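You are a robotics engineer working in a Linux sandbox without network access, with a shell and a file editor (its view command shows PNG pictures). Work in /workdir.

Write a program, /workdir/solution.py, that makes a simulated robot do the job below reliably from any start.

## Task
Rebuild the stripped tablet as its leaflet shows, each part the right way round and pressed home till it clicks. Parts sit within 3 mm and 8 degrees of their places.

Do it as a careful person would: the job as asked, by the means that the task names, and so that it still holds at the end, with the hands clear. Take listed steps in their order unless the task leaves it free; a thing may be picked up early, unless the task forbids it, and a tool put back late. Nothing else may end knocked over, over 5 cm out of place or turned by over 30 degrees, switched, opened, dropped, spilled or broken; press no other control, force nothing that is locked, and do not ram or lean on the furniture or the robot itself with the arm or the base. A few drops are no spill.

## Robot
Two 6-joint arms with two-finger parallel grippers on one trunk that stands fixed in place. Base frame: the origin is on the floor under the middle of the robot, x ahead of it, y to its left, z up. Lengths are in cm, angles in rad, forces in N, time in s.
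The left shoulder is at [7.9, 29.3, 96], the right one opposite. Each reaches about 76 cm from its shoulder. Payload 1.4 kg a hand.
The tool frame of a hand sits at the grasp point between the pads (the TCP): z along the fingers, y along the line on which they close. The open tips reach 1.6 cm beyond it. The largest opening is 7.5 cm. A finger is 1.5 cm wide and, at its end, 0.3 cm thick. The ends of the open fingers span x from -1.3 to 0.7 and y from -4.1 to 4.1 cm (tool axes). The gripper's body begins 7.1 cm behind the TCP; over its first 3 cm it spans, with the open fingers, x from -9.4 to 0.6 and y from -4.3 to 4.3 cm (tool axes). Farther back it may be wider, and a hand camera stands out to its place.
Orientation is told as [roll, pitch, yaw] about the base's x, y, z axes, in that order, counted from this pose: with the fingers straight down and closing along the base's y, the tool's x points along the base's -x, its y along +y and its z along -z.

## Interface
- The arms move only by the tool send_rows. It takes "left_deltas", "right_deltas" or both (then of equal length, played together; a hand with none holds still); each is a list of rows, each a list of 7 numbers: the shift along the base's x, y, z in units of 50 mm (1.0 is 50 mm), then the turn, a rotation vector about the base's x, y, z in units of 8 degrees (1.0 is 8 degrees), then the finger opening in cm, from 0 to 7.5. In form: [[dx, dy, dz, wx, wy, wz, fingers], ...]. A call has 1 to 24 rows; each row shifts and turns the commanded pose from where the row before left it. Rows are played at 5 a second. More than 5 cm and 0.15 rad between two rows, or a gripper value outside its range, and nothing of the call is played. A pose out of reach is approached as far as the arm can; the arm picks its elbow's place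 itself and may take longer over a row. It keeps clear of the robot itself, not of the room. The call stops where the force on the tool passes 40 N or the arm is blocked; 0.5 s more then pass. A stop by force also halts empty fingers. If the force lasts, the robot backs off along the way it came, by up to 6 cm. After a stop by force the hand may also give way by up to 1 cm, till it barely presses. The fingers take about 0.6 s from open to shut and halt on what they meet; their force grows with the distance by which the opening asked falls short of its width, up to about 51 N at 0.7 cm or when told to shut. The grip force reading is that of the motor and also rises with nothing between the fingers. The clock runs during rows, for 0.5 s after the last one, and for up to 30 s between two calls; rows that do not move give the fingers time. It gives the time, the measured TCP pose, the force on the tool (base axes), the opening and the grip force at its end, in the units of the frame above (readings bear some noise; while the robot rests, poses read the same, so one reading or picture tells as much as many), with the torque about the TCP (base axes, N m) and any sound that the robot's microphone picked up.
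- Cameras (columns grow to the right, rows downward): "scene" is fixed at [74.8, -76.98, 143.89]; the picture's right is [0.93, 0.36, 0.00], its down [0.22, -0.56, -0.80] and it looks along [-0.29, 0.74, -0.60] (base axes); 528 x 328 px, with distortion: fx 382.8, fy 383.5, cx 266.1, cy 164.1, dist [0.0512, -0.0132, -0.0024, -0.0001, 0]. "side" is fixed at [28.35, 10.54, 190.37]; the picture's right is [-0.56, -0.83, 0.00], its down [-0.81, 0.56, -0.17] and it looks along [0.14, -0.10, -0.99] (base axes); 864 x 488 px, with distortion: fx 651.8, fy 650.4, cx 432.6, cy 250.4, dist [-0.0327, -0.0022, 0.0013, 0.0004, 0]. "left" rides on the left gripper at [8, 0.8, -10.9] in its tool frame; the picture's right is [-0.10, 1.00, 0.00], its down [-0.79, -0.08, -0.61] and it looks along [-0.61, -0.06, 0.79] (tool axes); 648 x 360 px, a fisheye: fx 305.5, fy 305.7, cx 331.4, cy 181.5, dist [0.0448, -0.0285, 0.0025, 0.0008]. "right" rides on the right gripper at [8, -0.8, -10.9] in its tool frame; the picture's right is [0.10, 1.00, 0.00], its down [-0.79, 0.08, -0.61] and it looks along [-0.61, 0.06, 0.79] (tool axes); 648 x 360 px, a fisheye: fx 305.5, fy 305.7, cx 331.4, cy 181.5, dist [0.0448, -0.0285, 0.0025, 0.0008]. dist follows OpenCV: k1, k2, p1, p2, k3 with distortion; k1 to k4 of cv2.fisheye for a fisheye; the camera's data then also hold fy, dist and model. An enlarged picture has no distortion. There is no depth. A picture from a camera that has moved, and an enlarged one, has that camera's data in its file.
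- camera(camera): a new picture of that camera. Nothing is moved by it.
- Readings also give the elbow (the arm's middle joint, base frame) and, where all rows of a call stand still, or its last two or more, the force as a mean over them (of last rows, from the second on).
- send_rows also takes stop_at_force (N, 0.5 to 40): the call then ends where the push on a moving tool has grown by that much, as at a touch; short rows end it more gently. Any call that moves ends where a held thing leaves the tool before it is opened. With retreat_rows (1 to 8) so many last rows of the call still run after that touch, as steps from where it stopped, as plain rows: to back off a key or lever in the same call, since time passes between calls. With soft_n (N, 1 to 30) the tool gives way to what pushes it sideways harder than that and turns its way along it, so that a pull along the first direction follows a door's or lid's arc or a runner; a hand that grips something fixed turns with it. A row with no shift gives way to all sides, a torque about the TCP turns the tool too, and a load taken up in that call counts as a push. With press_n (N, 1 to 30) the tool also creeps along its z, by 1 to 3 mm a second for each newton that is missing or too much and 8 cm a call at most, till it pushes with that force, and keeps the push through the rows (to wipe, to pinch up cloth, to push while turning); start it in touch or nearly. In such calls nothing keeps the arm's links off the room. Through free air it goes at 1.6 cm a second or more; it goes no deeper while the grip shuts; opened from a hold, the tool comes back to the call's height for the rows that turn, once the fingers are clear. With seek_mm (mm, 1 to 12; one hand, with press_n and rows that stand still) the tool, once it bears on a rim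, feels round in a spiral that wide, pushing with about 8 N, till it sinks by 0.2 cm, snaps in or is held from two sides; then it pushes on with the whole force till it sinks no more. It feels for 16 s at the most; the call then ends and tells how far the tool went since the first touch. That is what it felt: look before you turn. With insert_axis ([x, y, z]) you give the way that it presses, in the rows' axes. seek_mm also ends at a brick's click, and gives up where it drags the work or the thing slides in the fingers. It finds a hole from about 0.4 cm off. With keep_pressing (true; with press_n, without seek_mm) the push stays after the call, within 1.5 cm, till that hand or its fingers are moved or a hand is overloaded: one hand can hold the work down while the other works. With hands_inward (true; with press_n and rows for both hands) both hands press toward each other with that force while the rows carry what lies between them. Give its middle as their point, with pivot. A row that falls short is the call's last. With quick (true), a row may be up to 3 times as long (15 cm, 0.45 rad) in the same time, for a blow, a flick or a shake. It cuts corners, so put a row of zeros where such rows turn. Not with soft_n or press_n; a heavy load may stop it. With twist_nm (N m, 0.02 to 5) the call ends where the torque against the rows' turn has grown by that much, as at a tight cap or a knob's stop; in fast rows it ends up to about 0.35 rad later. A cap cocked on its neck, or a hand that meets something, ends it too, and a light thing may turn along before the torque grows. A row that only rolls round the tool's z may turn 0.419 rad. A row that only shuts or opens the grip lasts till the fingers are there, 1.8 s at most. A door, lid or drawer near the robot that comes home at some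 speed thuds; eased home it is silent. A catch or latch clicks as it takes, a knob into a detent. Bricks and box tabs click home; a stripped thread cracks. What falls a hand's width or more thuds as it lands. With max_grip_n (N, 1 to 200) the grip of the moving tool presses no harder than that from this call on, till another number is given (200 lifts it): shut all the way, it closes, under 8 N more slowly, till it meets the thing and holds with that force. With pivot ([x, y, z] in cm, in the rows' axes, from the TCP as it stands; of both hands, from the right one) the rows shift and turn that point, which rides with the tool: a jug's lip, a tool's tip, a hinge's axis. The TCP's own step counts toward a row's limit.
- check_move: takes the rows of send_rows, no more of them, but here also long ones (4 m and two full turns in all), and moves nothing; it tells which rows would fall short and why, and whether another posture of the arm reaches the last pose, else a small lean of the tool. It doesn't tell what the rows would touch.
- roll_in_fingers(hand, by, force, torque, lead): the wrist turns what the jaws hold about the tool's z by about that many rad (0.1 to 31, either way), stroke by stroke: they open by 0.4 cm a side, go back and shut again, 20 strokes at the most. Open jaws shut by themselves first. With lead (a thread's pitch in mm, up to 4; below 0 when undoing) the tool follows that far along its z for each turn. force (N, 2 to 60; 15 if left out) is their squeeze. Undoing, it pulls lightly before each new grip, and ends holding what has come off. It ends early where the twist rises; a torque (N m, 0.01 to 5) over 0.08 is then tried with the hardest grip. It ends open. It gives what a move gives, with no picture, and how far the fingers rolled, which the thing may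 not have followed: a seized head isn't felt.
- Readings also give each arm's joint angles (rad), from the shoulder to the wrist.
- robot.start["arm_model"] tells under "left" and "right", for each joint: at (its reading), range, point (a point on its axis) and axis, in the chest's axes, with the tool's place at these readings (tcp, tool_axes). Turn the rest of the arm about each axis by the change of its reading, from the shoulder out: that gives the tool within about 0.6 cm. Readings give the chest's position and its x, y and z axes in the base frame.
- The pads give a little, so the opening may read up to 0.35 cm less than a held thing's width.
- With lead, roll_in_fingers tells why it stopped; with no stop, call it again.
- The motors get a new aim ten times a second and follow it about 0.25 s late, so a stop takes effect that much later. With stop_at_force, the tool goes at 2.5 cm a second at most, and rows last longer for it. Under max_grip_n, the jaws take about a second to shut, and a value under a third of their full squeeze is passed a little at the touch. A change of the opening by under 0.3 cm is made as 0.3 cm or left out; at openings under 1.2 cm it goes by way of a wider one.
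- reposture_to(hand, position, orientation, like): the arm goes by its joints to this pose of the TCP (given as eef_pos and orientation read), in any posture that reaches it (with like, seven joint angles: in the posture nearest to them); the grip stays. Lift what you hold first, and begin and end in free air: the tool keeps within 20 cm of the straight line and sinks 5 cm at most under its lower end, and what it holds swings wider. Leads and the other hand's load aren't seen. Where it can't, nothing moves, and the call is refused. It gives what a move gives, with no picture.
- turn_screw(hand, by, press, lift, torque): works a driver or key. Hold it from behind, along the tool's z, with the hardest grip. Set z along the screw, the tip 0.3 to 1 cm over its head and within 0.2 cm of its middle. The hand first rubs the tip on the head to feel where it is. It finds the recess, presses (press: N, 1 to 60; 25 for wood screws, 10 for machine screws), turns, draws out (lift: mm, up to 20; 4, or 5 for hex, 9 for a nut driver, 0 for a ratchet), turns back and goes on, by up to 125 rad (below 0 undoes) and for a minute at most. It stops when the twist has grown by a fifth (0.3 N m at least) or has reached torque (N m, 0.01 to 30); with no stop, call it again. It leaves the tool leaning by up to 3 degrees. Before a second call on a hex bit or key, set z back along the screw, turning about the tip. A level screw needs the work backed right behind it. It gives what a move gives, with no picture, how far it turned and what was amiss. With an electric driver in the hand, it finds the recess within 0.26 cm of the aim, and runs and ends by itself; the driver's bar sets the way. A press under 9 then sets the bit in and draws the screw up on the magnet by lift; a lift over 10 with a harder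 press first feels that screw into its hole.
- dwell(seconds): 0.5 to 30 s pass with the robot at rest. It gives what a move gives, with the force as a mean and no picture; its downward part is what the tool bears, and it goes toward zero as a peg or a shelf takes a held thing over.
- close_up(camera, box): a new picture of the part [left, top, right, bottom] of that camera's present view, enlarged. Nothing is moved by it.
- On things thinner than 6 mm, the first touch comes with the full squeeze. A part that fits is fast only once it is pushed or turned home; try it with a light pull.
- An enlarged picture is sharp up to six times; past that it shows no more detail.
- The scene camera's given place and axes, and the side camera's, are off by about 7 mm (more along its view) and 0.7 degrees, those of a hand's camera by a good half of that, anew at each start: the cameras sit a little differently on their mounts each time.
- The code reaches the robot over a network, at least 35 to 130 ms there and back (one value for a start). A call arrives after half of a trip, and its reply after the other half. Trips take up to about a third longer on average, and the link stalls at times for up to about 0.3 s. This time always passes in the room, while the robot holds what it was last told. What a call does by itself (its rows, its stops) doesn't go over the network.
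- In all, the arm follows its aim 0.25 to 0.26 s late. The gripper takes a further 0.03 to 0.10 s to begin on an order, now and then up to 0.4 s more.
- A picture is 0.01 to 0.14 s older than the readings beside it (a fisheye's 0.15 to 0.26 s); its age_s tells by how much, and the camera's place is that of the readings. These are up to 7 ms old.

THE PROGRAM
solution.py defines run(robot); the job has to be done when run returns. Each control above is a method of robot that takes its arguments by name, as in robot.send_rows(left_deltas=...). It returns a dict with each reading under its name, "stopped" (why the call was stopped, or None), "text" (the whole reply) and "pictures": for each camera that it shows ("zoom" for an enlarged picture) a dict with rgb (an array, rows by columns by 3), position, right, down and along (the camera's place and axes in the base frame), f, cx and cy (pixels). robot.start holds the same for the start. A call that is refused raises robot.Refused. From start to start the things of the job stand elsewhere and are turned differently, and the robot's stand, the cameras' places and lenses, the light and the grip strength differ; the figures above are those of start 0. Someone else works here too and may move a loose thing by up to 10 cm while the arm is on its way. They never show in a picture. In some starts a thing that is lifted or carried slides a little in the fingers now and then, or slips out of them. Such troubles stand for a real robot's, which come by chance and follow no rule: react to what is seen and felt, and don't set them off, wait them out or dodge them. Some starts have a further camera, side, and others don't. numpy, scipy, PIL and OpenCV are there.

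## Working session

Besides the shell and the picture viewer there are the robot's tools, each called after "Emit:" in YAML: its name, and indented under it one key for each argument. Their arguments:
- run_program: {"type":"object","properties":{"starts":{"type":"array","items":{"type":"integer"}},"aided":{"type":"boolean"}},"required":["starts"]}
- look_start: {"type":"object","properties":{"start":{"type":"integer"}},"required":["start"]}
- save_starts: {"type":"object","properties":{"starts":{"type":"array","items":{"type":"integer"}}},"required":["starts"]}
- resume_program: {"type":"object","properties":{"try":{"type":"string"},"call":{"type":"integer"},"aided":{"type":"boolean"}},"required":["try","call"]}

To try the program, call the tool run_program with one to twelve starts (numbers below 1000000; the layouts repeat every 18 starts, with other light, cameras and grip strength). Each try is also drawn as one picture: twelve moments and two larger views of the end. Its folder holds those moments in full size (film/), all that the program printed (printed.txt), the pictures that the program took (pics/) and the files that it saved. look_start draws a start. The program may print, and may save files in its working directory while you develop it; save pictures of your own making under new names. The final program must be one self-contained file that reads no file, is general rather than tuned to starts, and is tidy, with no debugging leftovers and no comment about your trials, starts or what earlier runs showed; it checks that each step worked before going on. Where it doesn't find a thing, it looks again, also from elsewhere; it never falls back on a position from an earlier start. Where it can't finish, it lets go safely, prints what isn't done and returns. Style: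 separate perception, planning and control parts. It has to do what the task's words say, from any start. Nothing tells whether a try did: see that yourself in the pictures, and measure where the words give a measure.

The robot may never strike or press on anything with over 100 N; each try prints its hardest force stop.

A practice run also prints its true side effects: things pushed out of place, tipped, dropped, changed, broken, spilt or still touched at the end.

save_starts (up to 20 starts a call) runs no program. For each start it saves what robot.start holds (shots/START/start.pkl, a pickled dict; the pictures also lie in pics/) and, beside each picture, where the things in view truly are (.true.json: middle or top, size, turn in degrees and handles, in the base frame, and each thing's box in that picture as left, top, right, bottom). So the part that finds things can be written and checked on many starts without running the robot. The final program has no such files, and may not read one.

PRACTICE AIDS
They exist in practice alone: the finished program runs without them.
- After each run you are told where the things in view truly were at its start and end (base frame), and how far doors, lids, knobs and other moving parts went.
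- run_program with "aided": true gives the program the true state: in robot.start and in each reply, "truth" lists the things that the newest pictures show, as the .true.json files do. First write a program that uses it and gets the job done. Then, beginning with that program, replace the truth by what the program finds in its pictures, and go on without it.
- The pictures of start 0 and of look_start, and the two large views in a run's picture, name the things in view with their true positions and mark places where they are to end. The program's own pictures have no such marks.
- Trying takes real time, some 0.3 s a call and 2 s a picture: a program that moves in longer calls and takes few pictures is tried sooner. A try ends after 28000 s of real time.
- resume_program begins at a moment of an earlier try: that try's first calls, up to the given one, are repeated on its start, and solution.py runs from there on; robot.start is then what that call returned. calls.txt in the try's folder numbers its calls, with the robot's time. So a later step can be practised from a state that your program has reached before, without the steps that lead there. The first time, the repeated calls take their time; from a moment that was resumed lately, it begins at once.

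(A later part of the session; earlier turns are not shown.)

```bash
cd /workdir; cat src/60_job.py
```

```text
# ============================================================================
# Job
# ============================================================================

SETTLED = 0.11          # a part may be let go when no corner is farther off its seat than this
PRESSABLE = 0.135       # ... and pressed when none is farther off than this, so that it clears the guide walls
STROKES = 12, 18, 24, 30, 36    # the ever firmer pushes that take a part home
ATTEMPTS = 30
MISHAPS = Setback, np.linalg.LinAlgError, cv2.error, ValueError
LOOKOUTS = (30, 99, -5), (39, 103, 20)      # x, z and lean in degrees of a hand that overlooks the table


class Job(Skills):
    """The leaflet's steps, each checked before the next is begun."""

    def __init__(self, robot):
        super().__init__(robot)
        self.robot = robot
        self.cameras = [name for name in ("side", "scene") if name in robot.start["pictures"]]
        self.worker = None      # the hand that handled a part last
        self.oddities = []      # what a search has seen on the shell and the trays, and can't account for
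        self.left, self.trouble = list(SEATS), None

    # -- finding things

    def enlarged(self, camera, overview, centre, radius):
        """A camera's close-up of a place on the mat; None if that is out of its view."""
        square = np.c_[rounded(*centre[:2], 2 * radius, 2 * radius), np.full(4, MAT_TOP + 0.5)]
        uv = np.clip(overview.project(apply(inv(overview.told), square)), 0, overview.shape[::-1])
        if np.ptp(uv, axis=0).min() < 20:
            return None
        view = np.r_[uv.min(0), uv.max(0)].round().astype(int).tolist()
        return self.masked(camera, self.robot.close_up(camera=camera, box=view)["pictures"]["zoom"])

    def masked(self, camera, data):
        """A camera's picture, without the fingers if it rides on a hand."""
        picture = Picture(data)
        for arm in self.arms:
            if arm.side == camera:
                hide_hand(picture, arm.mount, arm.width)
        return picture

    def overviews(self, hands=False):
        """Pictures of the whole table as (camera, picture): the fixed cameras', then the hands' if wanted."""
        for arm in self.arms:
            if not arm.parked:
                self.park(arm)
        for camera in self.cameras:
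            yield camera, Picture(self.robot.camera(camera=camera)["pictures"][camera])
        for arm in self.arms if hands else ():
            for x, z, degrees in LOOKOUTS:
                arm.parked = False
                arm.glide(arm.chain.solve(pose((x, arm.chain.points[0, 1] * 0.6, z), leaning(0, np.radians(degrees)))), 4.0)
                yield arm.side, self.masked(arm.side, self.robot.camera(camera=arm.side)["pictures"][arm.side])
            self.park(arm)

    def locate(self, name):
        """The pose of the shell, a tray or the cover, from the first camera that shows it well."""
        group = [(MODELS[name], np.eye(4))]
        group += [(MODELS[kind], flat(x, y, PEDESTAL)) for kind, x, y in TRAYS.get(name, []) if kind != "battery"]
        height = MAT_TOP + {"shell": SHELL_FLOOR, "cover": 0}.get(name, TRAY_FLOOR)
        yaws = np.radians(np.arange(-180, 180, 5) if name == "cover" else np.arange(-150, -29, 5))
        best = 0.0, None
        for camera, overview in self.overviews(hands=True):
            tilt = 0.03 if camera in self.cameras else 0.08
            for _, T in search(overview, overview.told, group, np.array([50, 8, height]), 48, yaws, 2):
                picture = self.enlarged(camera, overview, T[:3, 3], group[0][0].radius + 3)
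                for flip in (0, np.pi)[:1 + (name == "cover")] if picture else ():
                    guess = inv(picture.told) @ T @ flat(0, 0, 0, flip)
                    result = fit(picture, group, guess, (2, 2, 2, tilt, tilt, 0.1), slack=1.5)
                    TRACE("locate " + name + " " + camera, None, picture, [(m, result.pose @ P) for m, P in group], [], result)  # DEV
                    score = result.score * (name != "cover" or likeness(picture, MODELS[name], result.pose) > 0.25)
                    if score > best[0] and result.count > 100:
                        best = score, levelled(at_height(picture.told @ result.pose, picture.told, height))
                if best[0] > 0.55:
                    return best[1]
        if best[0] < 0.35:
            raise Setback(f"the {name} was not found")
        return best[1]

    def survey(self):
        """Find the shell, the trays, the cover and the batteries."""
        for name in ("shell", *TRAYS):
            self.scene.add_base(name, self.insist(self.locate, name))
        self.scene.add("cover", self.shell, inv(self.shell.pose) @ self.insist(self.locate, "cover"), False)
        self.planner.choose_berth()
        batteries = [self.scene.add("battery", self.shell, np.eye(4), False) for _ in range(2)]
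        for battery in batteries:
            battery.lost = True
        candidates = self.insist(self.scan, batteries[0])
        for arm in self.arms:
            self.insist(self.calibrate, arm)
        for battery in batteries:
            if not self.confirm(battery, candidates):
                self.insist(self.find, battery)

    def insist(self, action, *arguments):
        """Do something, again after a setback."""
        for _ in range(2):
            try:
                return action(*arguments)
            except MISHAPS:
                LOG("   SETBACK", __import__("traceback").format_exc()[-200:])  # DEV
                continue
        return action(*arguments)

    def scan(self, thing):
        """Where the fixed cameras' close-ups show things like a lost one, the likeliest first."""
        found = []
        for camera, overview in self.overviews():
            for x, y in itertools.product((-42, -14, 14, 42), (-6, 16)):
                centre = apply(self.scene.mat, (x, y, 0))
                picture = self.enlarged(camera, overview, centre, 20)
                found += self.scene.hunt(picture, picture.told, thing, centre, 16, False) if picture else []
        return distinct(found, 4.5)[:5]

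    def calibrate(self, arm):
        """Find where the arm's camera sits relative to its fingertips, and the shell relative to both."""
        pictures, side = [], np.sign(arm.chain.points[0, 1])
        for x, y in ((-5, -4), (-8, -1), (-3, 0), (-6, 2), (0, -4), (-9, -4)):
            vantage = self.planner.vantage(apply(self.shell.pose, (x * side, y, 0)), self.shell, 22, [arm])
            self.go(arm, vantage[1], self.shell, OPEN)
            pictures.append(arm.picture())
            mount = find_fingertips(pictures, arm.mount, arm.width) if len(pictures) > 2 else None
            if mount is not None:
                LOG("   mount", arm.side, mount[:3, 3] - arm.mount[:3, 3])  # DEV
                arm.mount = mount
                break
        else:
            raise Setback(f"the {arm.side} hand's camera does not show its fingertips")
        if not self.view(arm, self.shell, 7.0)[1]:
            if not self.look_at(self.shell.pose[:3, 3], self.shell, 32, WIDE_VIEW, arms=[arm])[2]:
                raise Setback("the shell does not show to the hand")

    def look_for(self, thing, place, distance, reach, **choice):
        """Look for a lost thing round a place with a hand's camera. Returns the best find's quality and pose.
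        A find doesn't count where the thing has been missed again and again."""
        anchor, point = self.scene.nearest_anchor(place), np.r_[place[:2, 3], MAT_TOP + 0.5]
        try:
            view = WIDE_VIEW if thing.model.radius > 4 else CLOSE_VIEW
            arm, picture, grounded = self.look_at(point, anchor, distance, view, **choice)
        except Setback:
            return 0.0, None
        if grounded:
            self.oddities.append(self.scene.oddity(picture, arm.camera(anchor), anchor))
            LOG("   oddity %.3f" % self.oddities[-1][0], self.oddities[-1][1][:3, 3])  # DEV
        for quality, T in self.scene.hunt(picture, arm.camera(anchor), thing, point, reach):
            if sum(apart(T, haunt) < 3 for haunt in thing.haunts[1:]) < 3:
                return quality, T
        return 0.0, None

    def confirm(self, thing, candidates, reach=5.0, **choice):
        """Take a close look at likely places of a lost thing, till one of them holds it.
        One that seems to stand on edge is looked in the face, to tell its top from its underside."""
        distance = 20 + 0.6 * thing.model.radius
        while candidates:
            quality, T = self.look_for(thing, candidates.pop(0), distance, reach, **choice)
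            if quality > 0.5 and abs(T[2, 2]) < 0.85:
                second = self.look_for(thing, T, distance, 2.0, normal=T[:3, 2])
                quality, T = second if second[0] > 0.58 else (quality, T)
            if quality > 0.58:
                LOG("   found", thing.kind, "%.2f" % quality, T[:3, 3], "yaw %.0f tilt %.0f" % (np.degrees(yaw_of(T)), np.degrees(tilt_of(T))))  # DEV
                thing.rest(self.scene.nearest_anchor(T), T, False)
                return True
        return False

    def find(self, thing):
        """Look for a lost thing where it was and round there, then over the whole mat. False if it isn't found."""
        def sweep(places, distance):
            for place in places:
                _, T = self.look_for(thing, place, distance, 10.0)
                if T is not None and self.confirm(thing, [T]):
                    return True
            return False

        def probe():
            places = distinct([oddity for oddity in self.oddities if oddity[0] > 0.04], 2.5)[:3]
            return any(self.confirm(thing, [place], 2.5, normal=0.3 * turn((0, 0, angle))[:, 0])
                       for place in places for angle in np.radians((0, 45, -45, 90)))

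        thing.haunts.append(thing.pose)
        self.oddities.clear()
        centres = distinct(list(enumerate(thing.haunts[:1] + thing.haunts[-1:])), 5.0)
        near = [T @ flat(0, 0, 0, angle) @ flat(radius, 0) for T in map(levelled, centres)
                for radius, angle in ((0, 0), *((9, k * np.pi / 3) for k in range(6)))]
        mat = [self.scene.mat @ flat(x, y) for x in range(-48, 49, 12) for y in (-12, -1, 10, 21)]
        mat.sort(key=lambda T: apart(T, thing.haunts[0]))
        if sweep(near, 26) or probe() or self.confirm(thing, self.scan(thing)) or sweep(mat, 26):
            return True
        del thing.haunts[1:]
        return sweep(near, 21) or probe()

    # -- the steps

    def carry(self, thing, goal, allowed, aside=False):
        """Take a thing one leg of its way to the goal."""
        if thing.toppled:
            return self.put_down(thing) if thing.holder else self.right(thing)
        held = thing.holder and Hold(0, thing.holder, Grip(0, inv(thing.local), thing.holder.width + 0.15), None, None)
        starts = [held] if held else self.planner.holds(thing, thing.pose, thing.anchor, True)
        effort = min((start.cost + start.grip.cost for start in starts), default=np.inf)
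        if effort > 4.5:
            cost, shift = self.planner.haul(thing)
            LOG("   haul %.1f against %.1f" % (cost, effort), shift)  # DEV
            if cost + 1.5 + 3 * thing.shifts < effort:
                return self.drag(thing, shift)
        route = self.planner.route(thing, goal, starts, aside)
        if held and not route:
            return self.put_down(thing)
        if not route:
            nearer = min(self.arms, key=lambda arm: self.planner.stretch(goal[:3, 3], [arm]))
            shift = self.planner.haul(thing, [nearer])[1]
            if shift is not None and thing.shifts < 5:
                return self.drag(thing, shift)
            thing.lost = True
            raise Setback(f"the {thing.kind} is out of reach")
        start, end, anchor, final = route
        LOG("   route", start.arm.side, "cost %.1f + %.1f" % (start.cost, end.cost), "pitch %.0f" % np.degrees(tilt_of(start.grip.hand @ pose(rot=DOWN))), "at", start.grip.hand[:3, 3], "w %.1f open %.1f" % (start.grip.width, end.opening), start.opening, "final" if final else unstep(inv(self.shell.pose) @ end.pose), "tilt %.2f" % tilt_of(end.pose))  # DEV
        if not held:
            self.pick(start, thing)
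            now = self.planner.hold(start.arm, thing, start.grip._replace(hand=inv(thing.local)), end.pose, anchor, False)
            if now is None or now.cost > end.cost + 2:
                return      # it sits otherwise in the fingers than was planned for
        self.worker = self.place(end, thing, anchor, allowed if final else 0.4 + 0.08 * thing.model.radius, final and thing.kind == "cover")

    def right(self, thing):
        """Take one step towards setting a toppled part upright."""
        def effort(plan):
            return plan[0].cost if plan else np.inf

        plan, bearable = self.planner.righting(thing, True), 6 + 4 * thing.shifts
        if effort(plan) > bearable:
            plan = min(plan, self.planner.righting(thing, False), key=effort)
            shift = self.planner.haul(thing)[1] if effort(plan) > bearable + 3 else None
            thing.shifts += shift is None
            if shift is not None:
                return self.drag(thing, shift)
        if plan is None:
            raise Setback(f"the {thing.kind} has toppled out of reach")
        LOG("   righting", plan[0].arm.side, "cost %.1f" % plan[0].cost, "tilt %.0f ->" % np.degrees(tilt_of(thing.pose)), "%.0f" % np.degrees(tilt_of(plan[1] @ inv(plan[0].grip.hand))), "hand tilt %.0f -> %.0f" % tuple(np.degrees(tilt_of(H @ pose(rot=DOWN))) for H in (thing.pose @ plan[0].grip.hand, plan[1])), "w %.1f at" % plan[0].grip.width, plan[1][:3, 3])  # DEV
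        self.turn_back(thing, *plan)

    def put_down(self, thing):
        """Lay a held thing down right where it is."""
        arm, anchor = thing.holder, thing.anchor
        T = lifted(thing.pose, -self.scene.clearance(thing, thing.pose))
        with contextlib.suppress(Setback):
            arm.glide(arm.belief.joints(lifted(T, 0.5) @ inv(thing.local), anchor))
            arm.sink(0.9, True)
        arm.fingers(arm.width + 1.2)
        thing.rest(anchor, T, False)
        arm.sink(-2.0)

    def in_the_way(self, thing):
        """Whether a loose thing lies on the shell, on its berth or on top of another part."""
        if self.planner.on_berth(thing.model, thing.pose):
            return True
        others = [t for t in self.scene.lying([thing]) if t.kind not in TRAYS and t.kind != "battery"]
        skip = [t for t in self.scene.things if t not in others or t.pose[2, 3] > thing.pose[2, 3] - 0.1 and t.kind != "shell"]
        return self.scene.under(thing.model, thing.pose, skip, 0.3).max() > MAT_TOP

    def persist(self, thing, action, attempts=ATTEMPTS):
        """Repeat an action on a thing till it says that it is done, getting over setbacks."""
        self.planner.snags.clear()
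        for _ in range(attempts):
            self.errand = None
            try:
                self.follow_creep()
                if thing.holder:
                    self.check_grip(thing.holder, thing)
                if thing.lost and not self.find(thing):
                    self.trouble = f"the {thing.kind} was not found"
                    return False
                if action():
                    return True
            except MISHAPS as setback:
                LOG("   SETBACK", setback if isinstance(setback, Setback) else __import__("traceback").format_exc())  # DEV
                self.trouble = str(setback)
                self.planner.snags += [self.errand] if self.errand else []
        return False

    def clear_batteries(self):
        """Move batteries that are in the way onto the mat."""
        goal = self.shell.pose @ flat(0, -1.2)
        for battery in [t for t in self.scene.things if t.kind == "battery" and not t.fixed]:
            def clear():
                if battery.holder or self.in_the_way(battery):
                    return self.carry(battery, goal, 0.6, aside=True)
                return True

            LOG("== clear battery", battery.pose[:3, 3])  # DEV
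            self.persist(battery, clear)

    def move_shell(self, goal, top, y):
        """Slide the shell to a goal in short strokes, by a fingertip on the thing that is on top:
        at y on its middle line or, if the shell slews, towards the end that lags."""
        def look(arm, limit=2.5):
            self.view(arm, self.shell, 10.0, limit=limit)

        def step_on():
            shift = (goal[:3, 3] - self.shell.pose[:3, 3]) * (1, 1, 0)
            distance, slew = np.linalg.norm(shift), yaw_of(inv(goal) @ self.shell.pose)
            LOG("   shell at", unstep(inv(self.scene.mat) @ self.shell.pose))  # DEV
            if distance < min(4.0, 2 + 6 * abs(slew)):
                return True
            x = -6.0 * np.sign(slew * shift @ goal[:3, 1]) * (abs(slew) > 0.12)
            arm, went = self.slide(top, [[(x, y)], [(0, y)]], shift * min(1, 5 / distance), 10, look)
            self.scene.move_anchor(self.shell, pose(went) @ self.shell.pose, 1.5)
            look(arm, 0.0)

        self.persist(top, step_on, 7)

    def home(self, seat):
        """A seat's pose, as the shell and the main board now lie."""
        frame = self.shell.pose
        if seat.kind in ON_MAIN_BOARD:
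            frame = self.scene.first("main board").pose @ inv(flat(*SEATS[0].at))
        return frame @ flat(*seat.at)

    def fit_part(self, seat):
        """Bring a part to its seat and press it home. False if that failed."""
        spare = [t for t in self.scene.things if t.kind == seat.kind and not t.fixed]
        thing = min(spare, key=lambda t: apart(t.pose, self.home(seat)) + 100 * t.lost)
        slack = 1.5 if seat.kind in ("heat sink", "ribbon", "cover") else 1.0
        spots, leniency = HANDLING[seat.kind].spots, 1.0
        tried = []      # for each press since the part was laid down, whether it clicked
        self.ear.forget()

        def step_on():
            nonlocal leniency
            if self.ear.strays and not thing.holder:
                return self.refasten(thing)
            home = self.home(seat)
            off = np.inf if thing.holder or thing.toppled else misfit(thing.model, thing.pose, home) / slack
            if self.ear.latched and off < 0.45:
                return self.check_seated(thing, seat)
            exhausted = len(tried) > len(spots) + any(tried)
            if self.ear.clicks and exhausted and not any(tried[1:]) and off < SETTLED:
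                self.refasten(thing)    # it clicked before and goes no deeper, so it was another part that popped
                return self.check_seated(thing, seat)
            if exhausted or off > (SETTLED if tried else PRESSABLE * leniency):
                leniency = min(leniency + 0.2 * (off < 0.5 and not tried), 1.8)
                tried.clear()
                self.ear.latched = False
                return self.carry(thing, lifted(home, PROUD), SETTLED * slack)
            thing.firm, clicks = True, self.ear.clicks
            self.worker = self.press(thing, spots[len(tried) % len(spots)], STROKES[:4 + bool(tried)], self.worker)
            tried.append(self.ear.clicks > clicks)
            if not self.ear.latched:
                self.look_over(thing)

        CHECKPOINT(self, "== fit " + seat.kind)  # DEV
        self.trouble = "it did not click home"
        return self.persist(thing, step_on) or thing.lost and not all(t.lost for t in spare) and self.fit_part(seat)

    def refasten(self, thing):
        """Something has popped loose while a part was handled: press its neighbours till one clicks."""
        def gap(other):
            beyond = np.abs(apply(inv(other.pose) @ thing.pose, thing.model.points)[:, :2]) - other.model.size[:2] / 2
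            return np.linalg.norm(np.maximum(beyond, 0), axis=1).min()

        def bare(other):
            return self.scene.ground(other.pose[None, :3, 3])[0] < other.pose[2, 3] + other.model.high[2] + 0.02

        neighbours = [t for t in self.scene.things if t.fixed and gap(t) < 2.5 and bare(t)]
        clicks = self.ear.clicks
        for other in sorted(neighbours, key=gap)[:3]:
            self.ear.latched = False
            LOG("   refasten", other.kind)  # DEV
            self.press(other, HANDLING[other.kind].spots[0], STROKES[:4], self.worker)
            if self.ear.latched:
                break
        self.ear.forget()
        self.ear.clicks = clicks

    def look_over(self, thing, sure=False):
        """See how a part lies after it has been pressed. Returns how well it showed."""
        if thing.kind == "cover":
            self.take_post(self.worker, True)
            self.view(self.worker, self.shell, 3.0)     # first with the cover as a landmark, for the shell hardly shows
            thing.firm = False
            return self.watch(self.worker, thing)
        return self.observe(self.worker, thing, sure=sure)

    def check_seated(self, thing, seat):
        """After a click, see that the part lies in its seat; if in doubt, look again from elsewhere."""
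        home = self.home(seat)
        thing.rest(self.shell, home, True)
        thing.fixed = self.look_over(thing, True) > 0.6 and misfit(thing.model, thing.pose, home) < 0.3
        if not thing.fixed:
            thing.rest(self.shell, home, True)
            covered = thing.kind == "cover"
            self.worker = self.other(self.worker) if covered else self.look_at(home[:3, 3], self.shell, 19)[0]
            if (self.look_over(thing) < 0.75 or covered) and misfit(thing.model, thing.pose, home) < 0.6:
                thing.rest(self.shell, home, True)      # the click tells more than a vague view
        home = self.home(seat)
        LOG("   DONE", seat.kind, REPORT(self, thing, home))  # DEV
        thing.fixed = misfit(thing.model, thing.pose, home) < 0.3
        if thing.fixed:
            thing.rest(self.shell, levelled(home @ step(0.6 * unstep(inv(home) @ thing.pose)), home[2, 3]), True)
        self.ear.latched = False
        return thing.fixed

    def finish(self):
        """Let go of everything and take the hands clear."""
        for arm in self.arms * 2:
            with contextlib.suppress(Setback):
                if self.load(arm):
                    self.put_down(self.load(arm))
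                if not arm.parked:
                    self.park(arm)
        for arm in self.arms:
            if not arm.parked:
                print(f"The {arm.side} hand could not be taken clear.")

    def run(self):
        try:
            if not self.scene.things:
                self.survey()
            CHECKPOINT(self, "surveyed")  # DEV
            self.clear_batteries()
            self.move_shell(self.planner.berth, self.scene.bases["shell"], -3)
            while self.left and self.fit_part(self.left[0]):
                del self.left[0]
            if not self.left and apart(self.shell.pose, self.scene.mat) > 3:
                self.move_shell(self.scene.mat, self.scene.first("cover"), 0)
        except MISHAPS as setback:
            self.trouble = str(setback)
        finally:
            self.finish()
        if self.left:
            print(f"Not done ({self.trouble}): {', '.join(seat.kind for seat in self.left)}.")
        else:
            print("Done: every part has clicked home.")


def run(robot):
    Job(robot).run()
```

```bash
cd /workdir; cat src/50_skills.py | head -c 29500
```

```text
Tolerance = namedtuple("Tolerance", "along across height tilt yaw")     # across is the way the fingers close
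WIDE_VIEW = [150, 0, 510, 220]
PARKING = 26, 48, 96            # x, distance from the middle, z


class Skills:
    """What the hands can do with a thing, each under the eye of their cameras."""

    def __init__(self, robot):
        self.scene, self.ear = Scene(), Ear()
        self.arms = [Arm(robot, side, self.ear) for side in ("left", "right")]
        self.planner = Planner(self.scene, self.arms)
        self.errand = None      # the arm that set out last, and the hand's pose that it made for

    @property
    def shell(self):
        return self.scene.bases["shell"].anchor

    def other(self, arm):
        return self.arms[arm is self.arms[0]]

    # -- getting about

    def park(self, arm):
        x, y, z = PARKING
        y *= np.sign(arm.chain.points[0, 1])
        arm.synchronise()
        above = lifted(arm.tool, np.clip(86 - arm.tool[2, 3], 0, 8))
        arm.travel(arm.chain.solve(above), arm.chain.solve(pose((x, y, z), leaning(np.sign(y) * 0.7, 0))))
        arm.parked = True

    def load(self, arm):
        return next((thing for thing in self.scene.things if thing.holder is arm), None)

    def cruising_height(self, arm, here, hand, anchor):
        """How high the fingertips must be for the hand and its load to pass over all between two poses."""
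        load = self.load(arm)
        body = [BULK, *(BLADE + (0, side * (max(arm.width, arm.opening) / 2 + 0.5), 0) for side in (-1, 1))]
        body = np.vstack(body + ([apply(load.local, load.model.skin[::3])] if load else []))
        start, end = (arm.belief.joints(lifted(T, 3), anchor) for T in (here, hand))
        height = MAT_TOP + 1.0
        for q in np.linspace(start, end, int(np.abs(end - start).max() / 0.06 + apart(here, hand) / 3) + 2):
            T = arm.belief.hand(q, anchor)
            points = apply(T, body)
            height = max(height, T[2, 3] + (self.scene.ceiling(points, 2.2) - points[:, 2]).max())
        return height + (1.3 + 0.06 * load.model.radius if load else 2.5)

    def surface(self, arm, anchor):
        """Raise the fingertips over whatever lies between them."""
        tips = arm.hand(anchor)[None, :3, 3]
        depth = self.scene.ceiling(tips, 0.5)[0] + 0.3 - tips[0, 2]
        if depth > 0:
            arm.sink(-depth - 0.4)

    def go(self, arm, hand, anchor, opening, alone=True):
        """Take the hand to a pose, low over whatever is on the way."""
        self.errand = arm, hand
        if alone and not self.other(arm).parked:
            try:
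                self.park(self.other(arm))
            except Setback:     # this arm may be in its way
                self.park(arm)
                raise
        arm.synchronise()
        if abs(opening - arm.opening) > 0.3:
            self.surface(arm, anchor)
        arm.opening = opening
        here, arm.parked = arm.hand(anchor), False
        if apart(here, hand) > 2.5 or angle_between(here, hand) > 0.3:
            height = self.cruising_height(arm, here, hand, anchor)
            ends = [lifted(T, max(0, height - T[2, 3])) for T in (here, hand)]
            arm.travel(*(arm.belief.joints(T, anchor) for T in ends), 2.8 if self.load(arm) else 4.0)
            if hand[2, 3] > height - 0.3:
                return
        elif hand[2, 3] > here[2, 3] + 1:
            return arm.travel(*(arm.belief.joints(T, anchor) for T in (lifted(here, hand[2, 3] - here[2, 3]), hand)))
        self.glide(arm, hand, anchor)

    def glide(self, arm, hand, anchor):
        tool = arm.belief.tool(hand, anchor)
        if arm.chain.inverse(tool)[1] < 0.3:
            raise Setback("out of reach")
        arm.glide(arm.chain.solve(tool))

    def servo(self, arm, anchor, look, target, point, tolerance, hover=0.0, tries=14, done=lambda: False):
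        """Look and step till a point of the hand (in its own frame) is where target() wants it, or till done().
        With `hover` it ends that much higher, on the arc along which the shoulder will lower it."""
        gain, last, misses = np.ones(6), np.zeros(6), []
        for count in range(tries + 1):
            look()
            if done():
                return
            tool = arm.belief.tool(target(), anchor, q=arm.q)
            if arm.chain.inverse(tool)[1] < 0.3:
                raise Setback("out of reach")
            goal, lever = arm.chain.solve(tool), arm.lever(anchor, point)
            spin = arm.chain.jacobian(arm.q)[3:]
            if np.linalg.norm(np.r_[lever[:2], 8 * spin] @ (goal - arm.q)) > (2.8 if hover else 1.2):
                raise Setback("the work is not where it was")
            across = unit(arm.tool[:3, 1] * (1, 1, 0))
            weights = np.vstack([np.cross(across, (0, 0, 1)) @ lever / tolerance.along, across @ lever / tolerance.across,
                                 spin[:2] / tolerance.tilt, spin[2] / tolerance.yaw])
            if hover:
                weights -= np.outer(weights[:, 1], lever[2] / lever[2, 1])
            error, excess = weights @ (goal - arm.q), lever[2] @ (arm.q - goal) - hover
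            LOG("      servo", (error * (tolerance.along, tolerance.across, tolerance.tilt, tolerance.tilt, tolerance.yaw)).round(3), "z %.2f" % excess, "|e| %.1f" % np.linalg.norm(error))  # DEV
            level = abs(excess) < tolerance.height * (1 + 0.04 * count)
            if count == tries and hover and np.linalg.norm(error) > 4:
                raise Setback("the hand can't be steered to its place")
            if np.linalg.norm(error) < 1.2 + 0.05 * count and level or count == tries:
                return
            misses.append(np.linalg.norm(error))
            if hover and len(misses) > 3 and min(misses[-4:]) > max(2.0, 0.75 * max(misses[-4:])):
                hover, excess, level, misses = hover + 0.3, excess - 0.3, False, []     # something may be in the way
            steps, wrist = np.zeros(6), weights[:, 3:]
            steps[3:] = np.linalg.solve(wrist.T @ wrist + 100 * np.eye(3), wrist.T @ error)
            strayed = abs(excess) > 1.5 or abs(goal[2] - arm.q[2]) > 0.05
            if np.linalg.norm(error - weights @ steps) > 0.9 + 0.04 * count or strayed:
                goal[1] += hover / lever[2, 1]
                arm.glide(goal)
                gain, last = np.ones(6), np.zeros(6)
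                if np.abs(arm.q - goal).max() > 0.08:
                    raise Setback("the hand has met something")
            elif not level:
                sunk = arm.sink(excess)
                if hover and excess > 0.5 and sunk < 0.2 * excess:
                    raise Setback("the hand has met something")
            else:
                stuck = (steps * last > 0) & (np.abs(steps) > 0.6 * np.abs(last))
                gain, last = np.where(stuck, np.minimum(1.6 * gain, 3.0), 1.0), steps
                arm.nudge(steps + np.clip((gain - 1) * steps, -0.005, 0.005))

    # -- looking

    def view(self, arm, anchor, reach, skip=(), box=CLOSE_VIEW, limit=2.5):
        """Take a picture and tell the arm where it is. Returns the picture and whether the anchor showed.
        A surprise is looked at twice, as the arm may have been swaying. If it stays and is beyond
        the limit, it is the anchor that has moved."""
        jumps = []
        while len(jumps) < 2:
            picture = arm.picture(box)
            sighting = self.scene.sight(arm, picture, anchor, skip, reach)
            if sighting is None:
                return picture, False
            (hand, covariance), believed = sighting, arm.hand(anchor)
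            jumps.append((hand - believed)[:2, 3])
            jump, doubt = np.linalg.norm(jumps[-1]), arm.belief.doubt(arm.q, anchor)[:2].max()
            if jump < 3 * doubt:
                break
            LOG("   JUMP", unstep(inv(believed) @ hand), "doubt %.2f" % doubt)  # DEV
            arm.dwell(0.7)
        else:
            sway = np.linalg.norm(jumps[1] - jumps[0])
            covariance = covariance + np.diag(np.repeat([sway, sway / 25], 3) ** 2)
            jump = max(0, jump - 2 * sway)
            anchor.jolt(jump)
        if arm.belief.knows(anchor) and jump + 8 * abs(yaw_of(hand @ inv(believed))) > limit * (1 + doubt):
            self.scene.move_anchor(anchor, believed @ inv(hand) @ anchor.pose, 1.0)
            raise Setback("the shell or a tray has moved")
        arm.belief.note(arm.q, anchor, hand, covariance)
        return picture, True

    def follow_creep(self):
        """Guess the shell's or a tray's pose anew when many small pushes have added up."""
        for arm, base in itertools.product(self.arms, self.scene.bases.values()):
            T = arm.hand(Anchor(base.pose)) @ inv(arm.hand(base.anchor)) @ base.pose
            if misfit(base.model, T, base.pose) > 4:
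                LOG("   CREPT", base.kind, unstep(inv(base.pose) @ T))  # DEV
                self.scene.move_anchor(base.anchor, T, 0)
                base.anchor.renew()

    def observe(self, arm, thing, reach=3.0, sure=False):
        """Take a picture and update where a lying thing is, and the hand with it. Returns how well it showed.
        One that doesn't show is looked for, unless it is sure to be where it was."""
        picture, grounded = self.view(arm, thing.anchor, reach, [thing])
        score, local, firm = self.scene.track(arm, picture, thing, grounded)
        if score < 0.6 and not sure:
            thing.lost = True
            found = self.scene.hunt(picture, arm.camera(thing.anchor), thing, thing.pose[:3, 3],
                                    max(4.0, 0.7 * reach), score < 0.45)
            if found and found[0][0] > max(0.55, score + 0.1):
                thing.rest(thing.anchor, found[0][1], False)
                score, local, firm = self.scene.track(arm, picture, thing, grounded)
            if score < 0.45:
                raise Setback(f"the {thing.kind} is not where it was")
        if score > 0.45:
            thing.local, thing.firm, thing.lost = local, firm, False
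            self.check_way(arm, picture, thing)
        return score

    def inspect(self, arm, thing):
        """Take a picture and update where the hand is, and a held thing in it."""
        self.check_grip(arm, thing)
        picture, _ = self.view(arm, thing.anchor, 4.0 * (thing.kind != "cover"))
        result = self.scene.measure(arm, picture, thing, thing.grasped, (0.08, 0.08, 0.02, 0.02, 0.02, 0.04), 0.2)
        if result.score < 0.6 or misfit(thing.model, result.pose, thing.grasped) > 0.12:
            loose = self.scene.measure(arm, picture, thing, thing.grasped, (0.5, 0.5, 0.15, 0.15, 0.15, 0.1), 0.9)
            if loose.score > max(0.45, result.score + 0.03):
                LOG("   SLID", unstep(inv(thing.grasped) @ loose.pose))  # DEV
                result, thing.grasped = loose, loose.pose
        if result.score > 0.45:
            thing.local = result.pose
            self.check_way(arm, picture, thing)

    def take_post(self, eye, alone):
        """Take a hand to where it sees the cover and the shell under it."""
        self.go(eye, self.planner.post(eye, self.other(eye)), self.shell, OPEN, alone)
        eye.relax()

    def watch(self, eye, thing):
        """Update where the cover is, which hides the shell from a hand above it, by a view from the side."""
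        if eye.parked:
            self.take_post(eye, False)
        picture, _ = self.view(eye, self.shell, 3.0)

        def best_fit(guesses):
            return max((self.scene.measure(eye, picture, thing, inv(self.shell.pose) @ T, (1, 1, 0.5, 0.05, 0.05, 0.05), slack)
                        for T in guesses for slack in (0.4, 1.5)), key=lambda r: r.score)

        result = best_fit([thing.pose])
        if result.score < 0.55:
            yaws = yaw_of(thing.pose) + np.linspace(-0.2, 0.2, 5)
            found = search(picture, eye.camera(self.shell), [(thing.model, np.eye(4))], thing.pose[:3, 3], 8, yaws, 3)
            result = best_fit([thing.pose] + [T for _, T in found])
        if result.score < 0.4:
            raise Setback(f"the {thing.kind} does not show")
        if thing.holder:
            noise = np.diag(np.repeat([0.01, 0.001], 3) ** 2)
            thing.holder.belief.note(thing.holder.q, self.shell, self.shell.pose @ result.pose @ inv(thing.local), noise)
        else:
            thing.local = result.pose
        LOG("   watch", unstep(result.pose), TRUTH(thing))  # DEV
        self.check_way(eye, picture, thing)
        return result.score

    def check_way(self, arm, picture, thing):
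        """Turn a thing's pose half round if its print keeps showing that way."""
        T = inv(arm.camera(thing.anchor)) @ thing.pose
        if thing.kind in SYMMETRY or thing.toppled or thing.kind == "cover" and T[2, 3] < 27:
            return      # from near by, the marks in the cover's corners are out of sight
        vote = way_round(picture, thing.model, T)
        thing.doubts = thing.doubts + 1 if vote < -0.15 else 0
        LOG("   WAY %.2f" % vote, thing.kind) if vote < 0.1 else 0  # DEV
        if thing.doubts >= 3:
            thing.local = thing.grasped = thing.local @ flat(0, 0, 0, np.pi)
            thing.doubts = 0
            raise Setback(f"the {thing.kind} is the other way round")

    def check_grip(self, arm, thing):
        if abs(arm.width - thing.width) > 0.3:
            arm.fingers(0)
        if arm.width < min(HANDLING[thing.kind].size or thing.model.size[:2]) - 0.55:
            thing.rest(thing.anchor, levelled(thing.pose, MAT_TOP), False)
            thing.lost = True
            raise Setback(f"the {thing.kind} is not in the fingers")

    def look_at(self, point, anchor, distance, box=CLOSE_VIEW, **choice):
        """Take a hand to where it sees a point. Returns the arm, its picture and whether the anchor showed."""
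        vantage = self.planner.vantage(point, anchor, distance, **choice)
        if vantage is None:
            raise Setback("nowhere to look from")
        arm, hand = vantage
        self.go(arm, hand, anchor, OPEN)
        return arm, *self.view(arm, anchor, 11.0, box=box)

    # -- handling

    def pick(self, hold, thing):
        """Close the fingers on a thing, and find how it sits in them."""
        arm, grip, anchor, model = hold.arm, hold.grip, thing.anchor, thing.model
        planned = hold.pose @ grip.hand
        hover, gap = thing.top - apply(planned, BLADE[:4])[:, 2].min() + 0.5, (hold.opening - grip.width) / 2
        middle = np.array([-FINGER_END / 2, 0, 0])

        def target():
            swing = turn((0, 0, yaw_of(thing.pose @ inv(hold.pose))))
            return pose(apply(thing.pose @ inv(hold.pose), planned[:3, 3]), swing @ planned[:3, :3])

        def look(reach=3.0):
            self.observe(arm, thing, reach)
            if misfit(model, thing.pose, hold.pose) > 2.0 or tilt_of(thing.pose @ inv(hold.pose)) > 0.22:
                raise Setback(f"the {thing.kind} has moved")

        self.go(arm, lifted(target(), hover + 3), anchor, hold.opening)
        look(11.0)
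        now = self.planner.hold(arm, thing, grip, thing.pose, anchor, True)
        if now is None or now.cost > hold.cost + 3:
            raise Setback(f"the {thing.kind} can't be taken as planned")
        self.glide(arm, lifted(target(), hover), anchor)
        tilt, along = min(0.06, 0.15 / grip.width), 0.12 if thing.kind == "motor" else 0.2
        self.servo(arm, anchor, look, target, middle, Tolerance(along, min(0.2, 0.4 * gap), 0.3, tilt, 0.04), hover)
        excess, tips = arm.hand(anchor)[2, 3] - target()[2, 3], fingertips(target(), hold.opening)
        if (self.scene.ground(tips, [thing]) - tips[:, 2]).max() > -0.08:
            arm.sink(excess + 0.35, True)     # a thin part on flat ground is taken with the tips on that ground
        else:
            arm.sink(excess)
            self.servo(arm, anchor, look, lambda: lifted(target(), -0.09), middle,
                       Tolerance(1.6 * along, 0.25, 0.2, 2 * tilt, 0.08), tries=5)
        self.close(arm, thing, hold)
        arm.sink(-0.9)
        self.check_grip(arm, thing)

    def close(self, arm, thing, hold):
        arm.fingers(0, max_grip_n=40 if thing.kind == "cover" else 22)
        try:
            if abs(arm.width - hold.grip.width + 0.1) > 0.4:
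                raise Setback(f"the fingers missed the {thing.kind}")
            hand = arm.hand(thing.anchor)
            across = unit(hand[:3, 1] * (1, 1, 0))
            centred = pose(across * (across @ (hand[:3, 3] - thing.pose[:3, 3]))) @ thing.pose
            thing.rest(thing.anchor, centred, thing.firm)
            self.observe(arm, thing, sure=True)
        except Setback:
            arm.fingers(hold.opening)
            arm.sink(-1.5)
            raise
        thing.local = thing.grasped = inv(arm.hand(thing.anchor)) @ thing.pose
        thing.holder, thing.width, thing.haunts = arm, arm.width, []
        LOG("   closed w %.2f" % arm.width, "tips at", inv(thing.local)[:3, 3])  # DEV

    def place(self, hold, thing, anchor, allowed, watched=False):
        """Put a held thing down at the hold's pose, with no corner farther off than allowed.
        One that its seat catches is let go at once, since lifting it would lift the shell."""
        arm, model = hold.arm, thing.model
        thing.anchor, floor = anchor, apply(hold.pose, model.corners)[:, 2].min()
        tips = fingertips(hold.pose @ inv(thing.local), arm.width)
        drop = np.clip((self.scene.ground(tips) - tips[:, 2]).max(), 0, 0.5)    # the fingertips land first by so much
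        goal, hover = lifted(hold.pose, drop), 0.5 + 0.03 * model.radius
        tolerance = Tolerance(0.45 * allowed, 0.45 * allowed, 0.22, min(0.05, max(0.2, 0.4 * allowed) / model.radius),
                              0.4 * allowed / model.radius)

        def target():
            return goal @ inv(thing.local)

        def gap():
            return apply(thing.pose, model.corners)[:, 2].min() - floor - drop

        def look():
            self.watch(self.other(arm), thing) if watched else self.inspect(arm, thing)

        def caught():
            return self.ear.latched and gap() < 0.3

        def land():
            for leniency in (1, 1.1, 1.2, 1.3, 4):
                self.servo(arm, anchor, look, target, thing.local[:3, 3], tolerance, hover, done=caught)
                for _ in range(0 if caught() else 3):
                    arm.sink(gap() + 0.13 + 1.5 * arm.belief.doubt(arm.q, anchor)[2], True)
                    look()
                    LOG("   landed", unstep(inv(goal) @ thing.pose), "gap %.2f drop %.2f" % (gap(), drop))  # DEV
                    if gap() < 0.13:
                        break
                if caught() or misfit(model, thing.pose, goal) < allowed * leniency:
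                    return
                arm.sink(gap() - hover)
            raise Setback(f"the {thing.kind} could not be laid in its place")

        if watched:
            self.inspect(arm, thing)
        doubt = arm.belief.doubt(arm.belief.joints(target(), anchor), anchor)[2]
        self.go(arm, lifted(target(), hover + (4.5 if watched else min(2.5, 1.2 + 3 * doubt))), anchor, 0.0)
        look()
        self.glide(arm, lifted(target(), hover), anchor)
        try:
            land()
        except Setback:
            if not caught():
                raise
        T = levelled(thing.pose, floor)
        arm.fingers(hold.opening)
        thing.rest(anchor, T, thing.kind != "cover")
        anchor.jolt(0.1)
        arm.sink(HANDLING[thing.kind].tips - model.high[2] - 0.9)
        self.watch(self.other(arm), thing) if watched else self.observe(arm, thing)
        LOG("   lies", unstep(inv(levelled(goal, floor)) @ thing.pose))  # DEV
        return arm

    def turn_back(self, thing, hold, hand, anchor):
        """Take a toppled part, turn the hand to a pose low over the mat and let it go there."""
        arm = hold.arm
        self.pick(hold, thing)
        thing.anchor = anchor
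        self.go(arm, lifted(hand, 2.5), anchor, 0.0)
        self.inspect(arm, thing)
        self.glide(arm, lifted(hand, 0.8), anchor)
        arm.sink(1.0, True)
        self.check_grip(arm, thing)
        thing.rest(anchor, thing.pose, False)
        thing.lost = True
        arm.fingers(arm.width + 1.5)
        arm.sink(-2.5)

    def touch(self, poke, thing, point, look, precision):
        """Set closed fingers lightly on a point of a thing."""
        arm, anchor = poke.arm, thing.anchor
        offset = pose(-point()) @ poke.hand

        def target():
            return pose(point()) @ offset

        near = apart(arm.hand(anchor), target()) < 2.5
        if near:
            self.surface(arm, anchor)
            arm.fingers(0)
        self.go(arm, lifted(target(), 0.8 if near else 3.0), anchor, 0.0)
        if not near:
            look()
            self.glide(arm, lifted(target(), 0.8), anchor)
        self.servo(arm, anchor, look, target, poke.tip, Tolerance(precision, precision, 0.45, 0.1, 0.2), 0.8)
        arm.sink(arm.hand(anchor)[2, 3] - target()[2, 3] + 0.35, True)
        return -arm.lever(anchor, poke.tip)[2] / STIFFNESS      # the aim's offset for each newton downwards

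    def press(self, thing, spot, forces, prefer):
        """Push a thing down at a spot in short, ever firmer strokes till it clicks."""
        def point():
            return apply(thing.pose, (*spot, thing.model.height(np.array([spot], float))[0]))

        def look():
            self.view(poke.arm, thing.anchor, 3.0)

        poke = self.planner.poke(thing, point(), max(forces), prefer)
        if poke is None:
            raise Setback(f"the {thing.kind} is out of reach")
        arm, clicks = poke.arm, self.ear.clicks
        newton = self.touch(poke, thing, point, look, min(0.3, 0.15 * thing.model.size[:2].min()))
        base = arm.q + arm.lead(SHOULDER)
        try:
            arm.ramp(base + 5 * newton, 2)
            for force in itertools.takewhile(lambda _: self.ear.clicks == clicks, forces):
                aims = [base + share * newton for share in (0.5 * force, force, force, force, 0.5 * force, 5)]
                arm.send(aims, quick=True)
                LOG("   pushed", force, "lag %.1f" % np.linalg.norm(arm.chain.forward(aims[1])[:3, 3] - arm.tool[:3, 3]), "tip", apply(inv(thing.pose) @ arm.hand(thing.anchor), poke.tip))  # DEV
            arm.ramp(arm.rest(), 2)
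            arm.sink(-1.2)
        except Setback:     # the arm could push no harder and has drawn back
            self.planner.snags.append(self.errand)
            thing.anchor.jolt(1.0)
        thing.anchor.jolt(0.4)
        return arm

    def slide(self, thing, choices, shift, force, look):
        """Move a thing along under a fingertip, set on the handiest spot of the first
        choice that has any within reach. Returns the arm and how far the fingertip went."""
        for spots in choices:
            spots = np.c_[spots, thing.model.height(np.array(spots, float))]
            pokes = [(self.planner.poke(thing, apply(thing.pose, spot), force, shift=shift), spot) for spot in spots]
            poke, spot = min(pokes, key=lambda item: item[0].cost if item[0] else np.inf)
            if poke:
                break
        else:
            raise Setback(f"the {thing.kind} is out of reach")
        arm, anchor = poke.arm, thing.anchor
        LOG("   slide", thing.kind, arm.side, "spot", spot, "shift", shift, "pitch %.0f" % np.degrees(tilt_of(poke.hand @ pose(rot=DOWN))))  # DEV
        newton = self.touch(poke, thing, lambda: apply(thing.pose, spot), lambda: look(arm), 0.35)
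        start = arm.hand(anchor)
        goal = arm.belief.joints(pose(shift) @ start, anchor)
        drag = 0.5 * unit(shift) @ arm.lever(anchor, poke.tip) / STIFFNESS      # against the friction on the ground
        arm.ramp(arm.q + arm.lead(SHOULDER) + force * newton, 3)
        arm.glide(goal, 0.6, force * (newton + drag))
        for _ in range(3):
            went = (apply(arm.hand(anchor), poke.tip) - apply(start, poke.tip))
            LOG("   went", went, "hand turned", rotvec(arm.hand(anchor)[:3, :3] @ start[:3, :3].T), "lag", arm.aim - arm.q)  # DEV
            if np.linalg.norm(shift - went) < 0.8:
                break
            arm.ramp(arm.aim + goal - arm.q, 4)
        went = (apply(arm.hand(anchor), poke.tip) - apply(start, poke.tip)) * (1, 1, 0)
        arm.ramp(arm.rest(), 2)
        arm.sink(-2.0)
        return arm, went

    def drag(self, thing, shift):
        """Slide a loose thing to where it can be taken."""
        grid = np.array(list(itertools.product((-1, 0, 1), repeat=2)))
        choices = [np.unique(grid * np.maximum(thing.model.size[:2] / 2 - inset, 0), axis=0) for inset in (1.3, 0.55)]
        arm, went = self.slide(thing, choices, shift, 6, lambda arm: self.observe(arm, thing))
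        thing.rest(thing.anchor, pose(went) @ thing.pose, False)
        thing.shifts += 1
        self.observe(arm, thing)
        LOG("   dragged to", thing.pose[:3, 3], "yaw %.0f tilt %.0f" % (np.degrees(yaw_of(thing.pose)), np.degrees(tilt_of(thing.pose))))  # DEV
```

```bash
cd /workdir; cat dev.py; cat ed.py; cat sx.py; cat endv.py
```

```text
import core,pickle,time,os,traceback,shutil
from core import *
np.set_printoptions(precision=3,suppress=True,linewidth=200)
N=[0]; SPY=[None]; T0=time.time()
NAMES={'tablet main board':'main board','tablet socket board':'socket board','large shield can':'large can','small shield can':'small can','copper heat sink':'heat sink','tablet ribbon':'ribbon','vibration motor':'motor','tablet speaker':'speaker','tablet battery':'battery'}
def log(*a):
    s=SPY[0]
    with open('log.txt','a') as f: print('%4d %6.1f'%(s.n,s.clock) if s else '',*a,file=f)
def trace(tag,arm,picture,group,context,result):
    if not hasattr(picture,'n'):
        N[0]+=1; picture.n=N[0]
    key={id(m):k for k,m in MODELS.items()}
    os.makedirs('tr',exist_ok=True)
    f='tr/%04d.pkl'%picture.n
    if not os.path.exists(f):
        pickle.dump(dict(jpg=cv2.imencode('.jpg',picture.rgb.astype(np.uint8),[1,90,cv2.IMWRITE_JPEG_SAMPLING_FACTOR,cv2.IMWRITE_JPEG_SAMPLING_FACTOR_444])[1],f=picture.f,c=picture.c,lens=picture.lens,dist=picture.dist,told=picture.told,mount=arm.mount if arm else None,width=arm.width if arm else None,side=arm.side if arm else None,q=arm.q if arm else None),open(f,'wb'))
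    pickle.dump((tag,[(key[id(m)],T) for m,T in group],[(key[id(m)],T) for m,T in context],result.score),open(f,'ab'))
    log('        #%d %s %.2f %d'%(picture.n,tag,result.score,result.count))
def motion(arm,before,aims):
    with open('arm.pkl','ab') as f: pickle.dump((SPY[0].n,arm.side,before,np.array(aims),arm.q,arm.play.copy(),arm.width),f)
def report(job,thing,home):
    s=SPY[0]; txt=str(unstep(inv(home)@thing.pose))
    c=[t for t in s.truth or [] if NAMES.get(t['name'],t['name']).split()[-1] in thing.kind and np.hypot(*(np.array(t['centre'][:2])-home[:2,3]))<2]
    return txt+' '+' '.join('TRUE %s %s yaw %s tilt %s z %s'%(t['name'],t['centre'],t['yaw'],t['tilt'],t['foot_top_z']) for t in c)
def truth(thing):
    t={k:v for x in SPY[0].truth or [] for k in ('cover','shell') for v in [x] if k in x['name']}
    return ' '.join('%s %s %s %s %s'%(k,v['centre'],v['yaw'],v['tilt'],v['foot_top_z']) for k,v in t.items())
class Spy:
    """counts calls, keeps last truth"""
    def __init__(s,robot): s.r=robot; s.n=0; s.truth=robot.start.get('truth'); s.start=robot.start; s.Refused=robot.Refused; s.clock=0; s.pics=0; SPY[0]=s
    def __getattr__(s,name):
        f=getattr(s.r,name)
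        def g(**k):
            s.n+=1; s.pics+=name in('close_up','camera')
            r=f(**k); s.truth=r.get('truth') or s.truth; s.clock=float(r['text'].split('clock:')[1].split()[0]) if 'clock:' in r['text'] else s.clock; s.last=r
            if r.get('stopped'): log('   STOPPED',name,r['stopped'])
            return r
        return g
class P(pickle.Pickler):
    def persistent_id(s,o):
        if isinstance(o,Spy): return 'spy'
        if isinstance(o,Model): return next(k for k,m in MODELS.items() if m is o)
class U(pickle.Unpickler):
    def find_class(s,m,n): return Job if n=='Dropper' else super().find_class(m,n)
    def persistent_load(s,k): return SPY[0] if k=='spy' else MODELS[k]
def checkpoint(job,name):
    os.makedirs('ck',exist_ok=True); s=SPY[0]
    with open('ck/%d.pkl'%s.n,'wb') as f: P(f).dump((job,s.n,N[0]))
    log('CHECKPOINT',s.n,name,'pics %d real %.0fs cpu %.0fs'%(s.pics,time.time()-T0,time.process_time()))
def main(robot,only=None,resume=None,noside=False,hook=None):
    """only: indexes of SEATS to do; resume: (run, call)"""
    robot=Spy(robot); core.TRACE=trace; core.MOTION=motion; core.LOG=log; core.REPORT=report; core.TRUTH=truth; core.CHECKPOINT=checkpoint
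    shutil.copy('/workdir/core.py','core_used.txt')
    num=int(os.getcwd().split('start')[-1].split('/')[0]) if 'start' in os.getcwd() else -1
    only,resume,noside,hook=(v.get(num) if isinstance(v,dict) else v for v in (only,resume,noside,hook))
    if noside: robot.start['pictures'].pop('side',None)
    try:
        if resume:
            job,robot.n,N[0]=U(open('/workdir/runs/%s/ck/%d.pkl'%resume,'rb')).load()
            job.__dict__.setdefault('oddities',[])
            for t in job.scene.things: t.__dict__.setdefault('haunts',[])
        else: job=Job(robot)
        if only is not None: job.left=[s for k,s in enumerate(SEATS) if k in only and s in job.left]
        if hook: exec(open('/workdir/'+hook).read(),dict(globals(),job=job,robot=robot))
        else: job.run()
    except Exception:
        log(traceback.format_exc()); print(traceback.format_exc()[-400:])
    print('calls %d pics %d clock %.0f real %.0f cpu %.0f'%(robot.n,robot.pics,robot.clock,time.time()-T0,time.process_time()))
def sub(name,old,new,count=1):
    import glob
    p=glob.glob('/workdir/src/%s*.py'%name)[0]; s=open(p).read()
    assert s.count(old)>=1,('MISSING',name,old[:70])
    assert count!=1 or s.count(old)==1,('AMBIGUOUS',name,old[:70])
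    open(p,'w').write(s.replace(old,new))
def between(name,start,end,new):
    import glob
    p=glob.glob('/workdir/src/%s*.py'%name)[0]; s=open(p).read()
    i=s.index(start); j=s.index(end,i+1) if end else len(s)
    open(p,'w').write(s[:i]+new+s[j:])
"""sx.py RUN: only the parts with setbacks or long times"""
import subprocess,sys,re,glob
for l in subprocess.run(['python','sm.py',sys.argv[1]],capture_output=True,text=True).stdout.strip().split('\n'):
    name,rest=l.split(' ',1); L=open(f'runs/{name}/log.txt').read()
    items=[x for x in rest.split('; ') if re.search(r'\[(?!J(\*\d)?\])',x) or int(re.search(r' (\d+)s',x)[1])>160 or re.search(r' P\d',x)]
    print(name[4:],'snap',len(re.findall('HEARD.*snap',L)),'pop',len(re.findall('HEARD.*pop',L)),'thud',len(re.findall('HEARD.*thud',L)),'; '.join(items))
import sys,glob
from PIL import Image,ImageDraw
R=sorted(glob.glob('runs/%s_*'%sys.argv[1]),key=lambda r:int(r.split('start')[1]))
W=Image.new('RGB',(4*400,((len(R)+3)//4)*300))
for i,r in enumerate(R):
    im=Image.open(r+'/film.png').crop((0,600,640,1000)).crop((100,20,580,380)).resize((400,300),Image.LANCZOS); ImageDraw.Draw(im).text((4,4),r[5:],fill='yellow'); W.paste(im,(i%4*400,i//4*300))
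W.save('v/end.png')
```

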